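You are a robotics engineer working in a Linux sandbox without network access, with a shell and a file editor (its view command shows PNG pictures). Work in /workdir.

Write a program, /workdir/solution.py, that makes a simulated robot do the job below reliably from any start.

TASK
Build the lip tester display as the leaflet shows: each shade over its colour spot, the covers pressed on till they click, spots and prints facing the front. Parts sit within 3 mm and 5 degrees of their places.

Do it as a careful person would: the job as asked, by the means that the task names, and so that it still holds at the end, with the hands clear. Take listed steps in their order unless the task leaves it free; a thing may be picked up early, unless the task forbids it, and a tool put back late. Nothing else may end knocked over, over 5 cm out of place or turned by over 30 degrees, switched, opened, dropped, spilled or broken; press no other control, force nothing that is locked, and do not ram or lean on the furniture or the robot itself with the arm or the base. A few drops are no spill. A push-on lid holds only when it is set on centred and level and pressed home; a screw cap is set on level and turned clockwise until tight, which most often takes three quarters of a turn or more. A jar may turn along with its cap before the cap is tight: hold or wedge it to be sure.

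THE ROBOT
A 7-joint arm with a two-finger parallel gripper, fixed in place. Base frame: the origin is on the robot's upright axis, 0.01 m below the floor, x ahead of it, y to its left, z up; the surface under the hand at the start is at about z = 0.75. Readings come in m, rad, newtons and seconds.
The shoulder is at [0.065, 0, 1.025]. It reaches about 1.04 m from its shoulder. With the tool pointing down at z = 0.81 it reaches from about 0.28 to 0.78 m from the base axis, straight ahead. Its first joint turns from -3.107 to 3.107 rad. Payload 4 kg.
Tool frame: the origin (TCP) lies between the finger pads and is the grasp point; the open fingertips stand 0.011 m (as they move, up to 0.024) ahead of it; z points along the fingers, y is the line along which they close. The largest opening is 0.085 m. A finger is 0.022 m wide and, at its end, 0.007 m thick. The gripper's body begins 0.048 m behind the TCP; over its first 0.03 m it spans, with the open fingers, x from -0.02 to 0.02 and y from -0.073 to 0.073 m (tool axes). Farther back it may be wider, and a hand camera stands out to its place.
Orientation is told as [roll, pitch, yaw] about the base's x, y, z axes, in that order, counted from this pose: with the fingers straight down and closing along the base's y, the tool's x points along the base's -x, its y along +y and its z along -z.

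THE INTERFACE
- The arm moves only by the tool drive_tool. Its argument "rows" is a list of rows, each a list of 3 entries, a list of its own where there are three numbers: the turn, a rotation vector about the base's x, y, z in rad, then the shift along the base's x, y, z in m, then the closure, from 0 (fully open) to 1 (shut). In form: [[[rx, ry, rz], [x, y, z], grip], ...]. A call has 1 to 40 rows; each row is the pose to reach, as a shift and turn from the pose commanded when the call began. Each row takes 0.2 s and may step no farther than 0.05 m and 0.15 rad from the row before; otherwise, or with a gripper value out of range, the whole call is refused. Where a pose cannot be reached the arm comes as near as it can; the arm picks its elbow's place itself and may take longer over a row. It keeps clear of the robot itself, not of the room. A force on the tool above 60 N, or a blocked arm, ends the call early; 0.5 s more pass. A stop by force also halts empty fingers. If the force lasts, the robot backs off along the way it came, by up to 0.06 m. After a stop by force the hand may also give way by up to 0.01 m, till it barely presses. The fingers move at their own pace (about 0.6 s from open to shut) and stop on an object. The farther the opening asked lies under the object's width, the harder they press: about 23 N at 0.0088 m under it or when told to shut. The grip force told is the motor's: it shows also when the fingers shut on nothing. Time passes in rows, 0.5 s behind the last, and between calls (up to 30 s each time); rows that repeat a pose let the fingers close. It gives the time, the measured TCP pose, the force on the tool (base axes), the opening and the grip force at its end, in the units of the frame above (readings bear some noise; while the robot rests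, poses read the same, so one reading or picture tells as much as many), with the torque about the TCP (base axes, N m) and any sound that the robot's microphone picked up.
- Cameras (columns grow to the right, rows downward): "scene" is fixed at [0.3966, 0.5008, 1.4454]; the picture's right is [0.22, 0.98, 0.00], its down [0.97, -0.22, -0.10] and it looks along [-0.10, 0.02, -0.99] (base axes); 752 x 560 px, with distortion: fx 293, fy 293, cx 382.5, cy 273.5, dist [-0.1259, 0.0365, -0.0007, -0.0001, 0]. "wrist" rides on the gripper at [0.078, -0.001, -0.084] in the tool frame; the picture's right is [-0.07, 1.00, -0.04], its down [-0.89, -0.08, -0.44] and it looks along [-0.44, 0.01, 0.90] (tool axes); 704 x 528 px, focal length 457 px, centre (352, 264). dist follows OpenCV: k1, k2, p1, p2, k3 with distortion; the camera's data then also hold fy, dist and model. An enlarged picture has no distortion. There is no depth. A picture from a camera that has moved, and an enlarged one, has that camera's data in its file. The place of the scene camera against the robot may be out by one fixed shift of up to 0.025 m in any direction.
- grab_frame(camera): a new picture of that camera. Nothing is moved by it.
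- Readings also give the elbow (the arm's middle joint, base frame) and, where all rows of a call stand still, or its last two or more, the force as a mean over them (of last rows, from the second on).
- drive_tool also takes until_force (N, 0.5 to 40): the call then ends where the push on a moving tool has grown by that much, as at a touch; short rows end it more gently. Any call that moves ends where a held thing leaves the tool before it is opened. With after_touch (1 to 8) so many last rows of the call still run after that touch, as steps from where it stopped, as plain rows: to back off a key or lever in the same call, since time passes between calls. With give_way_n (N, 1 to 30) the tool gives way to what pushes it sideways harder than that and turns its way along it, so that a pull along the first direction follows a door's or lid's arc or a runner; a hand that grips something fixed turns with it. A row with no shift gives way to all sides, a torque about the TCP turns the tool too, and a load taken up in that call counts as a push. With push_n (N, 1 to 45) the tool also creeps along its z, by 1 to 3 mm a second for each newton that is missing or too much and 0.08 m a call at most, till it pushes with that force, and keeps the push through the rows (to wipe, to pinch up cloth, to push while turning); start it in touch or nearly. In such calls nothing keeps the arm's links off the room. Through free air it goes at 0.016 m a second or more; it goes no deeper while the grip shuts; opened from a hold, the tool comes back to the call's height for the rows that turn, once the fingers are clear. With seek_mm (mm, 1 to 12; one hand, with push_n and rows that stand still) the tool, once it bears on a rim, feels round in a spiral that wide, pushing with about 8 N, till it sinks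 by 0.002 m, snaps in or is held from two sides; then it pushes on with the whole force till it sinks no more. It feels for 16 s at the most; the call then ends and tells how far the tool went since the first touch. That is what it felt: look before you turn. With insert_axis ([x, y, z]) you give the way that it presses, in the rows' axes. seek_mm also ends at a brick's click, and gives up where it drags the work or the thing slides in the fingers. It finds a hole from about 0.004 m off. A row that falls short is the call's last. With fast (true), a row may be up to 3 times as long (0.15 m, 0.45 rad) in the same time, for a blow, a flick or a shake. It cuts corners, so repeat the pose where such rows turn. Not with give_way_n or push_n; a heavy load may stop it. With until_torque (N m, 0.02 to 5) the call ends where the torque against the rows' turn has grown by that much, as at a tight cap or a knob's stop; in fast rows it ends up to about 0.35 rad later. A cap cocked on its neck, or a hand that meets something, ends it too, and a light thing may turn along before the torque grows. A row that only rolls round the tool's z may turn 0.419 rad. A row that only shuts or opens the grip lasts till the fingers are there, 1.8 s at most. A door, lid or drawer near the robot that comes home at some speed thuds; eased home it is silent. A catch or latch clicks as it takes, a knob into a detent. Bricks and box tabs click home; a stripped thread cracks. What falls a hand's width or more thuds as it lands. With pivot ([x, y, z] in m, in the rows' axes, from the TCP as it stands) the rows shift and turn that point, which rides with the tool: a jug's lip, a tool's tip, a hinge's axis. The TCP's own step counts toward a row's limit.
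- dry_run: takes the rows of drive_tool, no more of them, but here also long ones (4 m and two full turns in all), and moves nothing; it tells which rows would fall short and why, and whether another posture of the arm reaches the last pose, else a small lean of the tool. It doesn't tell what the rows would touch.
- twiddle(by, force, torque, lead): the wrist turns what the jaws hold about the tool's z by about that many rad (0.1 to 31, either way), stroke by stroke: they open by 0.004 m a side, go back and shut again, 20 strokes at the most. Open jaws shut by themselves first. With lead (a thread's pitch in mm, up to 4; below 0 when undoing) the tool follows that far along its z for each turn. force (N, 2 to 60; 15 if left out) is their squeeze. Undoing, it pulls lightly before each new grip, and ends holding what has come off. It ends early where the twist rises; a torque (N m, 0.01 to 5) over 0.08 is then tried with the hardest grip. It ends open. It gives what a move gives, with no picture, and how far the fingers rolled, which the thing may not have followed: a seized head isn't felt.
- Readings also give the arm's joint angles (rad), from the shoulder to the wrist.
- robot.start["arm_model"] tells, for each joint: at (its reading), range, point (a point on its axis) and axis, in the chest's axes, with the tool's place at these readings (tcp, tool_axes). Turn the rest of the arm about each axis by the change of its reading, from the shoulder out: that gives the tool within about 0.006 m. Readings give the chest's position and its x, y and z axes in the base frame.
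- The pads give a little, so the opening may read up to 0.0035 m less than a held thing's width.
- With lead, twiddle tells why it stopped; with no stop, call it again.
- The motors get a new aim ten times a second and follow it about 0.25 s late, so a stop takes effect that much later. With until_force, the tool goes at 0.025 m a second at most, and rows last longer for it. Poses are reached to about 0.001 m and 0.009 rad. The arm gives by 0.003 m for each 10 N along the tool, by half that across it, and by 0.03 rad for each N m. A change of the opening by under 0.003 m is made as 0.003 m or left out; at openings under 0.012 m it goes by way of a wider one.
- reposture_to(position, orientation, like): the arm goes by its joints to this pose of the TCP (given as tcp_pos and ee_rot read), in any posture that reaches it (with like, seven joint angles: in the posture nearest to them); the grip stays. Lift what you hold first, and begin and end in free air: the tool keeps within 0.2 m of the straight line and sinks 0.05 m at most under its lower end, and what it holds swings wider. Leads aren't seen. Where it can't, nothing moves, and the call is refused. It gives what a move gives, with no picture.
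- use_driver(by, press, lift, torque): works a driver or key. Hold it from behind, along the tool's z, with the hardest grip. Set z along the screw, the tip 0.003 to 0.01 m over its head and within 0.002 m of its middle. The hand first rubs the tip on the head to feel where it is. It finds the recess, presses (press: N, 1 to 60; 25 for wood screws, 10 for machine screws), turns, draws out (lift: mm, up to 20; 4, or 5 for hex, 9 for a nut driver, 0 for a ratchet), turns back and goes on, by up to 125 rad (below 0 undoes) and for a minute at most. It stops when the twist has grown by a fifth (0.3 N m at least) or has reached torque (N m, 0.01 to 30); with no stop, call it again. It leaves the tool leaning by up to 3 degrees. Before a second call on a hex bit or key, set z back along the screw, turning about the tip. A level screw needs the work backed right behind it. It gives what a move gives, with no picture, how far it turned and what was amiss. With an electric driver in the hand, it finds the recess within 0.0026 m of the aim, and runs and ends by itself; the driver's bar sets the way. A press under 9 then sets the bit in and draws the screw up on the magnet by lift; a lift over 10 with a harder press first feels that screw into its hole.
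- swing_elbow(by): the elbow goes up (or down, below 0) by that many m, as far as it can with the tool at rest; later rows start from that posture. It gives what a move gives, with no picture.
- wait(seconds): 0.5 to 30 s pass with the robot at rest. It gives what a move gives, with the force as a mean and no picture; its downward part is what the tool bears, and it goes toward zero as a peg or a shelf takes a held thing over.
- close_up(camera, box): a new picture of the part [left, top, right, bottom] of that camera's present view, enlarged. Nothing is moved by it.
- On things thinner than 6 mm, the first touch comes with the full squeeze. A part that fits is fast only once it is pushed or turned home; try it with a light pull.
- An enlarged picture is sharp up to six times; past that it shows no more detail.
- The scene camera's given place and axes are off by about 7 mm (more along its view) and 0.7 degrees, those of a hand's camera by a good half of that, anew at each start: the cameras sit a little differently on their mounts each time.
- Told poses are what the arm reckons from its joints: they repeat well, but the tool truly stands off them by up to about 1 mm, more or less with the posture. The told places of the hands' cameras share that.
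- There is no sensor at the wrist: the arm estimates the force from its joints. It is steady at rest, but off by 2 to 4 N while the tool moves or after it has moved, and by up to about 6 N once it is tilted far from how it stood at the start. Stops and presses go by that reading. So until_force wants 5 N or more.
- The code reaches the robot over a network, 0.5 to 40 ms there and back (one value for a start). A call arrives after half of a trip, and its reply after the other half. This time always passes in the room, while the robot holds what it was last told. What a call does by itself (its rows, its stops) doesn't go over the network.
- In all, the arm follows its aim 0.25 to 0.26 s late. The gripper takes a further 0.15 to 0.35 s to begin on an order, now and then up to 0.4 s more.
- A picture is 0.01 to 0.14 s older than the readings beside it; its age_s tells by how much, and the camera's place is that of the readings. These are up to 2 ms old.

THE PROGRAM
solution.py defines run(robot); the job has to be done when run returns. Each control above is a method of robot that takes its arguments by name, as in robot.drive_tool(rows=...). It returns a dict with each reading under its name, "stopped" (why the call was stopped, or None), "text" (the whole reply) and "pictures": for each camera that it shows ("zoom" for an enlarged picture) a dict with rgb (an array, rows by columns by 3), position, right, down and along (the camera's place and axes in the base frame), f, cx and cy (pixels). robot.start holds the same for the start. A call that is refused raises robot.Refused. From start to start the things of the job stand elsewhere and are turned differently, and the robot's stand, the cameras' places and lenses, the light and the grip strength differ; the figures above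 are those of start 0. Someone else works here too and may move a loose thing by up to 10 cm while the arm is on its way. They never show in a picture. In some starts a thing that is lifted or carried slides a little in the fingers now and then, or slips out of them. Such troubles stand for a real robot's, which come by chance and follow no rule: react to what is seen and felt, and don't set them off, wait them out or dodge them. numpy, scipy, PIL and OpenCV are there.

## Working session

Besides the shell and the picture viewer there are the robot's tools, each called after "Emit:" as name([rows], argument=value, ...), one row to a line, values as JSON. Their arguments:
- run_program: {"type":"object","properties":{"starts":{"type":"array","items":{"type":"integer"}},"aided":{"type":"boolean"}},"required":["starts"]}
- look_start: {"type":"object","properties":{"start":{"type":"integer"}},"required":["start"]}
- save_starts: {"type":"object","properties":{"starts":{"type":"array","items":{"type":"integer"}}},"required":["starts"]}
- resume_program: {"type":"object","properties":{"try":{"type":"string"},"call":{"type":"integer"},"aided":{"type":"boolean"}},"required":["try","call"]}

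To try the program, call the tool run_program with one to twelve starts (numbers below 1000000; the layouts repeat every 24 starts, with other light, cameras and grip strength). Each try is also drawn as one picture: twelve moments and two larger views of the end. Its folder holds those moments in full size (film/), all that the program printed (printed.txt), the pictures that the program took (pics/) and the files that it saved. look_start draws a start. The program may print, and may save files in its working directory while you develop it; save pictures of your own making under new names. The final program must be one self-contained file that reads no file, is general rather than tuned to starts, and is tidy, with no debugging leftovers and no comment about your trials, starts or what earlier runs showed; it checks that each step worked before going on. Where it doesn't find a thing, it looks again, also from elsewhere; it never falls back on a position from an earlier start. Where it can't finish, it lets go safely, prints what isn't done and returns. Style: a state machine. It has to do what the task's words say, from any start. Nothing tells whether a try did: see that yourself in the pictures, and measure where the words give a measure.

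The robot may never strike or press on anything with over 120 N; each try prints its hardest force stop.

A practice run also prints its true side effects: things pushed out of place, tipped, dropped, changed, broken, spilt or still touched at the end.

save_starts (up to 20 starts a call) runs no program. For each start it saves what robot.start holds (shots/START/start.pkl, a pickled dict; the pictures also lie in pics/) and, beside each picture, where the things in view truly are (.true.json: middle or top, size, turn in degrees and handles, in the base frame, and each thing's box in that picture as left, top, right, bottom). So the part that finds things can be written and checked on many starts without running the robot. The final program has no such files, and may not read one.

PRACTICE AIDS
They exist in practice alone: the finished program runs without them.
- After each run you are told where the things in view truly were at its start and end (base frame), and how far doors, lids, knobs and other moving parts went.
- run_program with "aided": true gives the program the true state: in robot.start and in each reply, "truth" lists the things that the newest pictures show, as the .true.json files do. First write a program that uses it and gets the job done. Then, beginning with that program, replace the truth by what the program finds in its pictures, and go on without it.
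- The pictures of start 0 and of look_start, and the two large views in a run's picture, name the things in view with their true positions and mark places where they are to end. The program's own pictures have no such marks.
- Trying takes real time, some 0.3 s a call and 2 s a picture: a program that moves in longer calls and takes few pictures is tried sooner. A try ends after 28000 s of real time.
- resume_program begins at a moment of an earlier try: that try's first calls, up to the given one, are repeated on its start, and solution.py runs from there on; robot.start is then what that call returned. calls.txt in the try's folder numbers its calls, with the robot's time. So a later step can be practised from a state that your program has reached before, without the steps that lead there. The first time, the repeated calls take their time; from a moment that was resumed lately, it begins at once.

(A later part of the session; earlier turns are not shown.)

```bash
cd /workdir && cat dev/debug_tail.py dev/data.py dev/t11.py dev/t12.py dev/mont.py && cat runs/016_start18/log.txt && ls runs/016_start18 && ls /tmp/sc*.pkl | wc -l
```

```text
import time, pickle, sys, traceback
np.set_printoptions(precision=1, suppress=True, linewidth=200)
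_log = open('log.txt', 'w')
_S = {'truth': [], 't': 0, 'pic': 0, 'n': 0}
def LOG(*a):
    print('%4d %4d' % (_S['n'], _S['t']), *a, file=_log, flush=True)
class _Robot:
    def __init__(s, r): s.r, s.start, s.Refused = r, r.start, r.Refused; _S['truth'] = r.start.get('truth') or []
    def __getattr__(s, name):
        def call(**kw):
            _S['n'] += 1
            r = getattr(s.r, name)(**kw)
            if r.get('pictures'): _S['truth'] = r.get('truth') or []
            _S['t'] = r.get('time_s', _S['t'])
            if (r.get('stopped') and 'until_force' not in kw) or 'out of reach' in r['text'] or r.get('heard'):
                LOG('   !!', name, r.get('stopped'), r.get('heard'), 'SHORT' * ('out of reach' in r['text']), r.get('joint angles'))
            return r
        return call
_NAMES = {'side panel': 'stepped side panel', 'lipstick': 'matt lipstick', 'lip gloss': 'sealed lip gloss', 'cover': 'lipstick cover'}
def _err(part, axes=np.eye(3)):
    T = [t for t in _S['truth'] if t['name'] == _NAMES.get(part.kind.name, part.kind.name)]
    if not T: return '-'
    t = min(T, key=lambda t: np.linalg.norm(t['centre'] - part.centre))
    return 'err%s yaw %s tilt %s' % ((part.centre - t['centre']) @ axes * 1e3, '-' if part.kind.tubes else '%.1f' % np.degrees(wrap(heading(part.frame[:3, 0]) - np.radians(t['yaw']))), t['tilt'])
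def _wrap(cls, name, after):
    f = getattr(cls, name)
    def g(self, *a, **k):
        r = f(self, *a, **k); after(self, r, *a, **k); return r
    g.__name__ = name; setattr(cls, name, g)
_wrap(Scout, 'refit', lambda s, r, part, views, *a, **k: LOG('  refit', sys._getframe(2).f_code.co_name, part.kind.name, 'lying' * (not part.upright), len(views), '%.2f' % r.match, 'd', (r.centre - part.centre) * 1e3, _err(r)))
_wrap(Scout, 'study', lambda s, r, part: LOG('  study', part.kind.name, part.centre * 1e3, None if part.colour is None else np.round(part.colour, 3).tolist(), _err(part)))
_wrap(Scout, 'find_base', lambda s, r: LOG('base %.2f scale %.3f' % (s.scene.base.match, s.scene.scale), _err(s.scene.base)))
def _chosen(s, r):
    t = s.transfer
    if r == s.approach: LOG('CHOOSE', t.part.kind.name, s.seat.place, 'cost %.1f' % t.cost, 'width %.0f' % (t.grip.width * 1e3), 'tilt %.0f' % np.degrees(between(t.grip.frame[:3, 2], -Z)), t.grip.frame[:3, 3] * 1e3, 'lean %.0f' % np.degrees(between(t.release[:3, 2], Z)))
_wrap(Job, 'choose', _chosen)
_wrap(Job, 'pick', lambda s, r: LOG('  picked gap %.1f' % (s.arm.gap * 1e3), 'q', np.array(s.arm.joints)))
def _debug(s, in_hand, seen):
    p, R = s.transfer.part, s.arm.frame[:3, :3]
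    LOG('  in hand: belief', _err(p, R), '| fit %.2f' % in_hand.match, (in_hand.centre - p.centre) @ R * 1e3, '%.1f' % np.degrees(rotvec_of(in_hand.frame @ inverse(p.frame)) @ R[:, 1]), 'q', np.array(s.arm.joints))
Job.debug = _debug
Job.debug_height = lambda s, tag, home: LOG('  ', tag, (s.arm.frame - home)[:3, 3] * 1e3, 'F', s.arm.force)
def run(robot):
    t0 = time.time()
    try: Job(_Robot(robot)).run()
    except Exception: LOG(traceback.format_exc()); print(traceback.format_exc()[-400:])
    LOG('real', int(time.time() - t0), 'cpu', int(time.process_time()))
from sol import *
import pickle,time,sys
from mont import mont
np.set_printoptions(precision=2,suppress=True,linewidth=170)
import glob
def load(n):
    P,T=pickle.load(open(glob.glob(f'/workdir/runs/01[123]_start{n}/views.pkl')[0],'rb')); mount=np.eye(4); V=[]
    for p in P:
        v=View(p,mount,[s.moved(pose(p['p'],p['R'])) for s in finger_solids(OPEN)]); v.tag=p['tag']; V.append(v)
    return V,T,mount
def err(part,T,name):
    t=min([t for t in T if t['name']==name],key=lambda t:np.linalg.norm(t['centre']-part.centre))
    return np.r_[(part.centre-t['centre'])*1e3,np.degrees(wrap(heading(part.frame[:3,0])-np.radians(t['yaw'])))].round(1)
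def draw(v,parts,solids=(),im=None):
    im=v.rgb.copy() if im is None else im
    for p in parts:
        for _,pts,_ in visible_edges(p,[v],solids):
            for u in v.project(apply(p.frame,pts*p.scale)): cv2.circle(im,(int(u[0]*16),int(u[1]*16)),10,(0,255,0),-1,cv2.LINE_AA,4)
    return im
def crop(v,p,size=128,w=.1,dots=False):
    u=v.project(p.centre); k=size/(w*v.focal/np.linalg.norm(v.eye-p.centre))
    im=cv2.warpAffine(v.rgb,np.array([[k,0,size/2-k*u[0]],[0,k,size/2-k*u[1]]]),(size,size),flags=cv2.INTER_CUBIC)
    if dots:
        for _,pts,_ in visible_edges(p,[v],()):
            for q in (v.project(apply(p.frame,pts*p.scale))-u)*k+size/2: cv2.circle(im,(int(q[0]*16),int(q[1]*16)),8,(0,255,0),-1,cv2.LINE_AA,4)
    return im
def ready(n):
    V,T,mount=load(n); m,f,s=pickle.load(open('/workdir/dev/big.pkl','rb'))[n]; mount[:]=m
    return V,[v for v in V if v.tag=='survey'],T,Part(BASE,f,s)
def why(sc,part,seat):
    from collections import Counter
    c=Counter(); solids=sc.obstacles([part]); hands={}
    for g in grips_on(part):
        h=hands.get(g.width) or hands.setdefault(g.width,Hand(g.width+.006)); r=[]
        if h.room(poses_for(part.kind,part.frame,g)[:1],part.solids(),.003)[0]<=.001: c['own']+=1; continue
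        for f in (part.frame,seat):
            P=poses_for(part.kind,f,g); e=ease(P)
            if not np.isfinite(e).any(): r.append('reach'); continue
            P=P[np.isfinite(e)]; rm=h.room(P,solids,.003)
            if rm.max()>=.0008: r.append('ok'); continue
            P=P[rm.argmax()][None]
            r.append(min([(h.room(P,p.solids(),.003)[0],p.kind.name) for p in sc.parts if p is not part]+[(h.room(P,sc.clutter,.003)[0],'clutter'),(h.room(P,solids[-1:],.003)[0],'table')])[1])
        c['/'.join(r)]+=1
    return dict(c.most_common(4))
from data import *
def f2(x): return 'None' if x is None else '%.3f'%x
for n in map(int,sys.argv[1:]):
    V,S,T,b=ready(n); sc=Scene(b); t0=time.time(); o=f'{n}'
    ch=Chart(V,(-.2,-.45),(1.,1.),.004)
    def top(C,k): return ' '.join('%d'%(c.match*100) for c in C[:k])
    C=sc.candidates(FULL_RACK,ch,STANDING,[sc.floor],4); o+=' rack '+top(C,2)
    rack=sc.add(Part(RACK,C[0].frame,sc.scale))
    for k,y,yaw in RACK_SLOTS: sc.add(Part(k,rack.seat(0,y,5,yaw),sc.scale),rack)
    for p in sc.all(PANEL):
        C=sorted([fit(p.at(p.seat(0,0,0,y)),V,resting(p,.001),sc.solids([p]),reach=.002) for y in (0,np.pi)],key=lambda c:-c.match); p.frame=C[0].frame
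        o+=' pan '+top(C,2)+(' WRONG' if abs(err(p,T,'stepped side panel')).max()>3 else '')
    for p in sc.all(STRIP)+sc.all(HEADER): o+=' '+p.kind.name[0]+' '+' '.join(f2(print_contrast(p.at(p.seat(0,0,0,y)),V,sc.solids([p]))) for y in (0,np.pi))
    C=sc.candidates(TRAY,ch,STANDING,[sc.floor],3); o+=' tray '+top(C,2); tray=sc.add(C[0])
    C=sorted(sum([sc.candidates(k,ch,STANDING,[sc.floor],3) for k in BARS[:1]],[]),key=lambda c:-c.match); o+=' bar '+top(C,3); bars=sc.adopt(C,2)
    t1=time.time(); ch=Chart(V,(-.2,-.45),(1.,1.),.002)
    C=sc.candidates(CUP,ch,STANDING,[sc.floor],10); o+=' cup '+top(C,2); sc.adopt(C,1)
    c2=Chart(V,tray.centre-.2,tray.centre+.2,.0015)
    C=sc.candidates(GLOSS,c2,STANDING,[sc.floor+.005*sc.scale],12); o+=' gl '+top(C,5); sc.adopt(C,4)
    C=sc.candidates(LIPSTICK,ch,STANDING,[sc.floor],100); o+=' lip '+top(C,5); sc.adopt(C,4); t2=time.time()
    C=sc.candidates(COVER,c2,STANDING,sc.surfaces()[::2],10)+sc.candidates(COVER,c2,LYING,sc.surfaces()[::2],15); A=sc.adopt(C,4); rest=sorted([c for c in C if not sc.taken(c,sc.solids())],key=lambda c:-c.match)
    o+=' cov '+' '.join('%d%s'%(c.match*100,'sl'[not c.upright]) for c in A)+' | '+top(rest,1); t3=time.time()
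    sc.clutter=clutter_in(V,sc.solids(),sc.floor); o+=' clut '+''.join('Bo'[s.round] for s in sc.clutter)
    bad=[p.kind.name for p in sc.parts for nm in [{'lipstick':'matt lipstick','lip gloss':'sealed lip gloss','wand cup':'wand cup'}.get(p.kind.name)] if nm and abs(err(p,T,nm)[:3]).max()>3.5]
    print(o,bad or '','t %d %d %d %d'%(t1-t0,t2-t1,t3-t2,time.time()-t3),flush=True)
    pickle.dump(([(p.kind.name,p.frame) for p in sc.parts],[(s.frame,s.half,s.round) for s in sc.clutter]),open(f'/tmp/sc{n}.pkl','wb'))
from data import *
import sol
K={k.name:k for k in vars(sol).values() if isinstance(k,Kind)}
def scene(n):
    P,C=pickle.load(open(f'/tmp/sc{n}.pkl','rb')); s=pickle.load(open('big.pkl','rb'))[n][2]
    T=pickle.load(open(glob.glob(f'/workdir/runs/01[123]_start{n}/views.pkl')[0],'rb'))[1]
    sc=Scene(Part(BASE,P[0][1],s))
    for nm,f in P[1:]:
        if K[nm] in (TRAY,COVER): sc.add(Part(K[nm],f,s))
    for t in T:
        k={'stepped side panel':PANEL,'matt lipstick':LIPSTICK,'sealed lip gloss':GLOSS}.get(t['name'],K.get(t['name']))
        if k and k is not BASE: sc.add(Part(k,pose(np.r_[t['centre'][:2],sc.floor+(.005*s if k in(PANEL,GLOSS,HEADER,STRIP) else 0)],turn(Z*np.radians(t['yaw']))),s))
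    sc.add(Part(RACK,sc.all(STRIP)[0].seat(0,56.5,-5),s))
    sc.clutter=[Solid(*c) for c in C]; return sc
if __name__=='__main__':
  for n in map(int,sys.argv[1:]):
    sc=scene(n); b=sc.base; o=f'{n-24}'; t0=time.time()
    def do(tag,parts,seat):
        global o
        pl=[t for t in [plan_transfer(p,seat,sc.obstacles([p]),sc.floor) for p in parts] if t]
        t=min(pl,key=lambda t:t.cost) if pl else None
        o+=f' {tag}'+('XXX' if t is None else '%.1f'%t.cost+('/%d'%round(np.degrees(between(t.grip.frame[:3,2],-Z))) if t.cost>1 else ''))
        if not t and parts[0].kind in (STRIP,): print('  ',n-24,parts[0].kind.name,why(sc,parts[0],seat))
        if t and t.part.kind is STRIP: o+='(%d,%d)'%(t.grip.frame[0,3]*1e3,np.degrees(between(t.release[:3,2],Z)))
        p=t.part if t else parts[0]; p.frame=seat; return p
    far=lambda S:sorted(S,key=lambda f:-np.linalg.norm((f[:3,3]-SHOULDER)[:2]))
    L=sc.all(PANEL)
    for s in far([b.seat(x,10,8) for x in(-95,95)]): L.remove(do('P',L,s))
    w=do('B',sc.all(LIPSTICK_BAR),b.seat(0,-15,44)); g=do('',sc.all(GLOSS_BAR),b.seat(0,31.5,84))
    for i,(p,s) in enumerate(zip(sc.all(LIPSTICK),far([w.seat(x,0,5) for x in POCKETS]))): do('L'*(i==0),[p],s)
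    for i,(p,s) in enumerate(zip(sc.all(GLOSS),far([g.seat(x,0,5) for x in POCKETS]))): do('G'*(i==0),[p],s)
    L=sc.all(COVER)
    for i,s in enumerate(far([w.seat(x,0,33) for x in POCKETS])):
        if L: L.remove(do('C'*(i==0),L,s))
        else: sc.add(Part(COVER,s,sc.scale))
    do('U',sc.all(CUP),b.seat(61.6,-54.6,8)); do('S',sc.all(STRIP),b.seat(-40,-61.3,8)); do('H',sc.all(HEADER),b.seat(0,67,8))
    print(o,'t%d'%(time.time()-t0),flush=True)
import cv2,numpy as np
def mont(ims,path,cols=3,scale=1.,labels=None,rgb=True):
    h=max(i.shape[0] for i in ims); w=max(i.shape[1] for i in ims); out=[]
    for k,i in enumerate(ims):
        if i.ndim==2: i=np.dstack([i]*3)
        c=np.zeros((h,w,3),np.uint8); c[:i.shape[0],:i.shape[1]]=i[:,:,::-1] if rgb else i
        c=cv2.resize(c,None,fx=scale,fy=scale,interpolation=cv2.INTER_AREA) if scale!=1 else c
        if labels is not None: cv2.putText(c,str(labels[k]),(4,16),0,.55,(0,0,0),3); cv2.putText(c,str(labels[k]),(4,16),0,.55,(0,255,255),1)
        out.append(c)
    while len(out)%cols: out.append(np.zeros_like(out[0]))
    cv2.imwrite(path,np.vstack([np.hstack(out[i:i+cols]) for i in range(0,len(out),cols)]))
  32   54 base 0.91 scale 0.984 err[-0.8 -0.4  0.5] yaw -0.4 tilt 0
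  40   82   refit inspect lipstick bar  2 0.94 d [0.6 1.6 0. ] err[0.6 0.8 0.6] yaw 0.1 tilt 0
  44   87   refit inspect gloss bar  2 0.97 d [ 1.1  0.8 -0.2] err[0.7 0.3 0.8] yaw 0.3 tilt 0
  46   89   study lipstick bar [116.6 459.8 759.6] [[97.0, 19.0, 13.0], [123.0, 56.0, 72.0], [71.0, 40.0, 22.0], [63.0, 26.0, 50.0]] err[0.6 0.8 0.6] yaw 0.1 tilt 0
  48   93   study gloss bar [242.7 442.3 759.8] [[104.0, 46.0, 10.0], [103.0, 57.0, 66.0], [83.0, 18.0, 12.0], [88.0, 66.0, 23.0]] err[0.7 0.3 0.8] yaw 0.3 tilt 0
  48   93   study panel rack [365.6 565.3 763.6] None -
  50   96   study price strip [311.6 551.9 774.5] 0.418 err[-0.4 -1.1  1.5] yaw -0.1 tilt 0
  50   96   study side panel [347.2 561.  798.5] None err[ 0.2 -1.   0.5] yaw -0.4 tilt 0
  50   96   study side panel [384.7 570.4 798.6] None err[ 0.7 -0.6  0.6] yaw -0.4 tilt 0
  52   98   study header card [419.5 578.7 854.2] 0.015 err[-0.5 -1.3  1.2] yaw -0.1 tilt 0
  62  111   refit inspect lip gloss  2 0.94 d [ 0.7  0.2 -0.5] err[ 0.6 -0.2 -0.1] yaw - tilt 0
  62  111   study lip gloss [674.6 109.8 794.9] [126.5, 56.0, 44.0] err[ 0.6 -0.2 -0.1] yaw - tilt 0
  66  115   refit inspect lip gloss  2 0.96 d [ 0.5  0.3 -0.2] err[ 1.2 -0.5  0.4] yaw - tilt 0
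  66  115   study lip gloss [642.2 186.5 795.4] [168.0, 92.0, 47.5] err[ 1.2 -0.5  0.4] yaw - tilt 0
  70  119   refit inspect lip gloss  2 0.93 d [ 0.9  0.4 -0.1] err[ 0.9 -0.2  0.3] yaw - tilt 0
  70  119   study lip gloss [690.9  71.8 795.3] [145.0, 112.0, 53.5] err[ 0.9 -0.2  0.3] yaw - tilt 0
  74  123   refit inspect lip gloss  2 0.95 d [ 0.7  0.2 -0.2] err[0.6 0.3 0.3] yaw - tilt 0
  74  123   study lip gloss [658.6 148.3 795.3] [140.5, 81.0, 92.5] err[0.6 0.3 0.3] yaw - tilt 0
  78  132   refit inspect cover  2 0.95 d [0.6 0.4 0.1] -
  78  132   study cover [600.4  45.8 787.2] None -
  82  136   refit inspect cover  2 0.88 d [ 1.4  0.4 -0.3] -
  82  136   study cover [548.9 102.1 786.7] None -
  86  139   refit inspect cover  2 0.93 d [1.1 0.2 0. ] -
  86  139   study cover [571.7  78.2 787.2] None -
  92  145   refit inspect cover lying 3 0.83 d [ 0.5  0.2 -0.6] -
  92  145   refit inspect cover lying 3 0.83 d [ 0. -0.  0.] -
  92  145   study cover [540.9 128.5 775.4] None -
  96  150   refit inspect wand cup  2 0.95 d [ 1.2  0.5 -0.6] err[1.4 0.1 0. ] yaw - tilt 0
  96  150   study wand cup [393.4 148.1 781. ] None err[1.4 0.1 0. ] yaw - tilt 0
 100  158   refit inspect lipstick  2 0.94 d [1.4 0.4 0. ] err[0.5 0.5 1. ] yaw - tilt 0
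 100  158   study lipstick [361.5 194.5 784. ] [103.5, 30.5, 14.0] err[0.5 0.5 1. ] yaw - tilt 0
 104  163   refit inspect lipstick  2 0.93 d [ 0.6  1.2 -0.1] err[0.3 0.2 0.6] yaw - tilt 0
 104  163   study lipstick [226.3 334.2 783.6] [147.0, 68.0, 83.0] err[0.3 0.2 0.6] yaw - tilt 0
 108  169   refit inspect lipstick  2 0.93 d [ 1.3  1.1 -0.1] err[0.4 0.6 0.5] yaw - tilt 0
 108  169   study lipstick [619.4 417.6 783.5] [66.0, 36.0, 42.0] err[0.4 0.6 0.5] yaw - tilt 0
 112  173   refit inspect lipstick  2 0.95 d [ 0.8  0.5 -0. ] err[1.  0.  0.5] yaw - tilt 0
 112  173   study lipstick [625.  330.  783.5] [72.0, 42.0, 21.0] err[1.  0.  0.5] yaw - tilt 0
 112  173 CHOOSE side panel (-95, 10, 8) cost 0.4 width 8 tilt 0 [ 0.  17.7 77.4] lean 0
 114  178   refit approach side panel  1 0.91 d [-0.8  2.2  0. ] err[-0.6  1.2  0.5] yaw 0.0 tilt 0
 114  178   refit approach side panel  21 0.73 d [-0.3  0.1 -0. ] err[-0.  -0.9  0.5] yaw -0.1 tilt 0
 118  184   picked gap 8.0 q [ 0.9  1.  -0.7  0.8  0.6  1.4  0.4]
 120  190   refit align display base  1 0.90 d [1.6 0.3 0.1] err[ 0.8 -0.1  0.6] yaw -0.2 tilt 0
 120  190   in hand: belief err[-0.8  0.6 -0.9] yaw -0.3 tilt 1 | fit 0.90 [ 2.4  0.1 -2. ] -1.8 q [ 0.6  0.8 -0.4  1.2  0.3  1.2 -0.7]
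 123  196    down [-0.   0.3 -0.1] F [-1.2, 3.9, 3.1]
 126  199   refit check side panel  1 0.94 d [2.4 1.  0. ] err[ 1.2 -0.1  0.3] yaw 0.5 tilt 0
 126  199 CHOOSE side panel (95, 10, 8) cost 0.8 width 46 tilt 24 [ 4.7 21.2 75.4] lean 0
 128  206   refit approach side panel  1 0.91 d [-3.  -0.8 -0.2] err[-2.3 -1.4  0.4] yaw -0.4 tilt 0
 128  206   refit approach side panel  21 0.73 d [-0.   0.1  0. ] err[ 0.7 -0.5  0.6] yaw -0.5 tilt 0
 132  213   picked gap 46.5 q [ 0.8  0.9 -0.8  1.3  1.1  1.2  1.5]
 135  227   refit align display base  1 0.82 d [ 0.5 -2.3 -0.2] err[-0.4 -2.8  0.3] yaw -0.5 tilt 0
 135  227   in hand: belief err[-2.   1.1 -4.3] yaw -0.0 tilt 0 | fit 0.55 [ 2.1  0.  -0.8] -5.4 q [ 0.1  0.7 -0.3  1.5 -0.3  1.  -1.4]
 138  232    down [0.1 0.4 4.7] F [-1.5, 1.7, 2.9]
 139  249    seek [ 4.4 -3.6  3.6] F [7.0, 7.0, 8.0]
 142  252   refit check side panel  1 0.43 d [1.9 1.1 0. ] err[-3.7  3.9  0.3] yaw -0.2 tilt 0
 142  252 CHOOSE lipstick bar (0, -15, 44) cost 0.1 width 37 tilt 0 [ 0.   0.  26.3] lean 0
 144  259   refit approach lipstick bar  1 0.93 d [-1.7  0.4 -0. ] err[-1.1  1.2  0.6] yaw 0.2 tilt 0
 144  259   refit approach lipstick bar  3 0.91 d [-0.6  0.1 -0.4] err[0.1 0.9 0.2] yaw -0.0 tilt 0
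 148  267   picked gap 37.5 q [ 0.9  0.8 -0.8  1.7  0.7  1.   0.1]
 151  276   refit align display base  1 0.77 d [ 2.7 -0.  -0.2] err[-2.1  2.5  0.3] yaw 0.1 tilt 0
 151  276   in hand: belief err[1.6 0.5 0.1] yaw -0.5 tilt 0 | fit 0.94 [ 2.  -0.2  0.5] 0.3 q [ 0.7  0.6 -0.   1.6  0.   0.9 -2. ]
 154  281    down [ 0.4  0.8 11.5] F [-1.0, 2.5, 2.9]
 155  291    !! drive_tool stopped in row 2: it sank and bears again, or is held from two sides; the commanded pose is now the measured one None  [0.654, 0.696, -0.014, 1.641, 0.021, 0.801, -1.95]
 155  291    seek [ 3.4 -4.3 -0.6] F [0.6, 0.8, 3.0]
 158  294   refit check lipstick bar  1 0.52 d [2.  1.1 0. ] err[-2.   3.4  0.8] yaw 0.3 tilt 0
 158  294 CHOOSE gloss bar (0, 31.5, 84) cost 0.1 width 37 tilt 0 [ 0.   0.  26.3] lean 0
 160  301   refit approach gloss bar  1 0.96 d [-1.9  0.6 -0.1] err[-1.2  0.9  0.7] yaw 0.5 tilt 0
 160  301   refit approach gloss bar  3 0.91 d [-0.7  0.4 -0.5] err[0.  0.7 0.3] yaw 0.2 tilt 0
 162  304 Traceback (most recent call last):
  File "solution.py", line 1509, in run
    try: Job(_Robot(robot)).run()
         ~~~~~~~~~~~~~~~~~~~~~~^^
  File "solution.py", line 1328, in run
    state = state()
  File "solution.py", line 1492, in g
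    r = f(self, *a, **k); after(self, r, *a, **k); return r
  File "solution.py", line 1382, in pick
    raise Trouble(f'the fingers met something beside the {part.kind.name}')
<run_path>.Trouble: the fingers met something beside the gloss bar

 162  304 real 304 cpu 45
calls.txt
film
film.png
log.txt
pics
printed.txt
solution.py
24
```

View /workdir/start0/pics/000_scene.png

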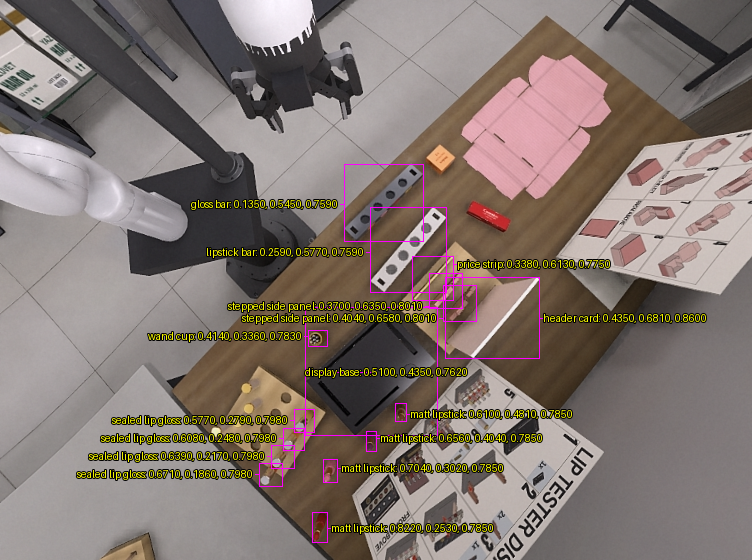

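View /workdir/runs/016_start18/film.png

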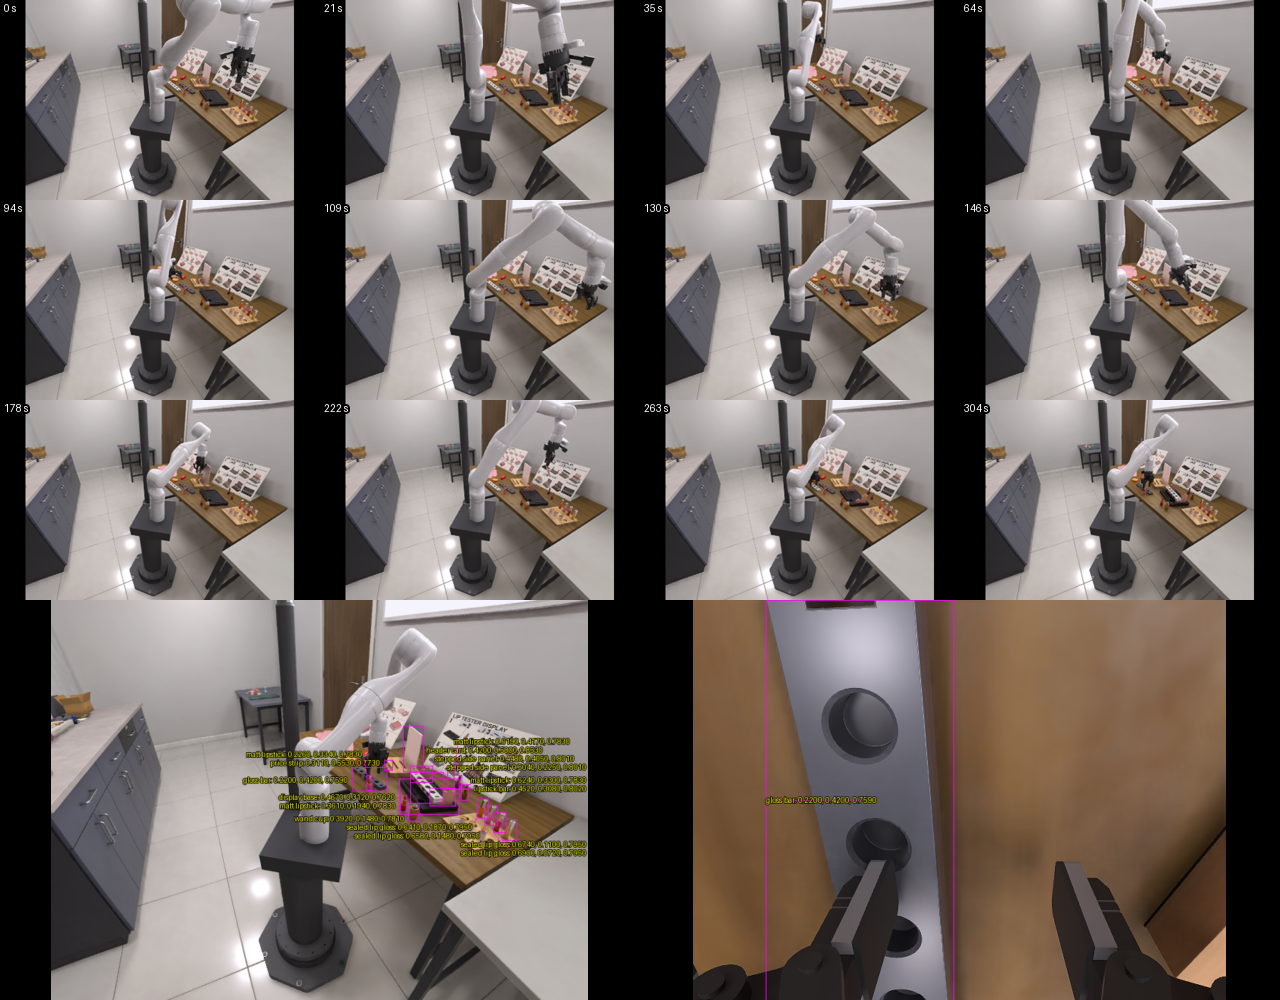

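```bash
cd /workdir && ls runs/016_start18/pics | wc -l && ls runs/016_start18/pics | tail -30 | tr '\n' ' '; tail -22 runs/016_start18/calls.txt | cut -c1-250
```

```text
136
123_zoom.json 123_zoom.png 126_zoom.json 126_zoom.png 128_zoom.json 128_zoom.png 130_zoom.json 130_zoom.png 132_zoom.json 132_zoom.png 135_wrist.json 135_wrist.png 142_wrist.json 142_wrist.png 148_wrist.json 148_wrist.png 151_wrist.json 151_wrist.png 159_wrist.json 159_wrist.png 167_wrist.json 167_wrist.png 169_wrist.json 169_wrist.png 177_wrist.json 177_wrist.png 186_wrist.json 186_wrist.png 188_wrist.json 188_wrist.png 141 252.9 s drive_tool
142 252.9 s grab_frame
143 259.8 s drive_tool
144 259.8 s grab_frame
145 260.6 s drive_tool
146 263.5 s drive_tool
147 265.1 s drive_tool
148 267.0 s drive_tool
149 275.6 s drive_tool
150 276.3 s drive_tool
151 276.3 s grab_frame
152 277.2 s drive_tool
153 279.2 s drive_tool
154 281.1 s drive_tool
155 291.5 s drive_tool
156 292.6 s drive_tool
157 294.1 s drive_tool
158 294.2 s grab_frame
159 301.0 s drive_tool
160 301.0 s grab_frame
161 301.8 s drive_tool
162 304.5 s drive_tool
```

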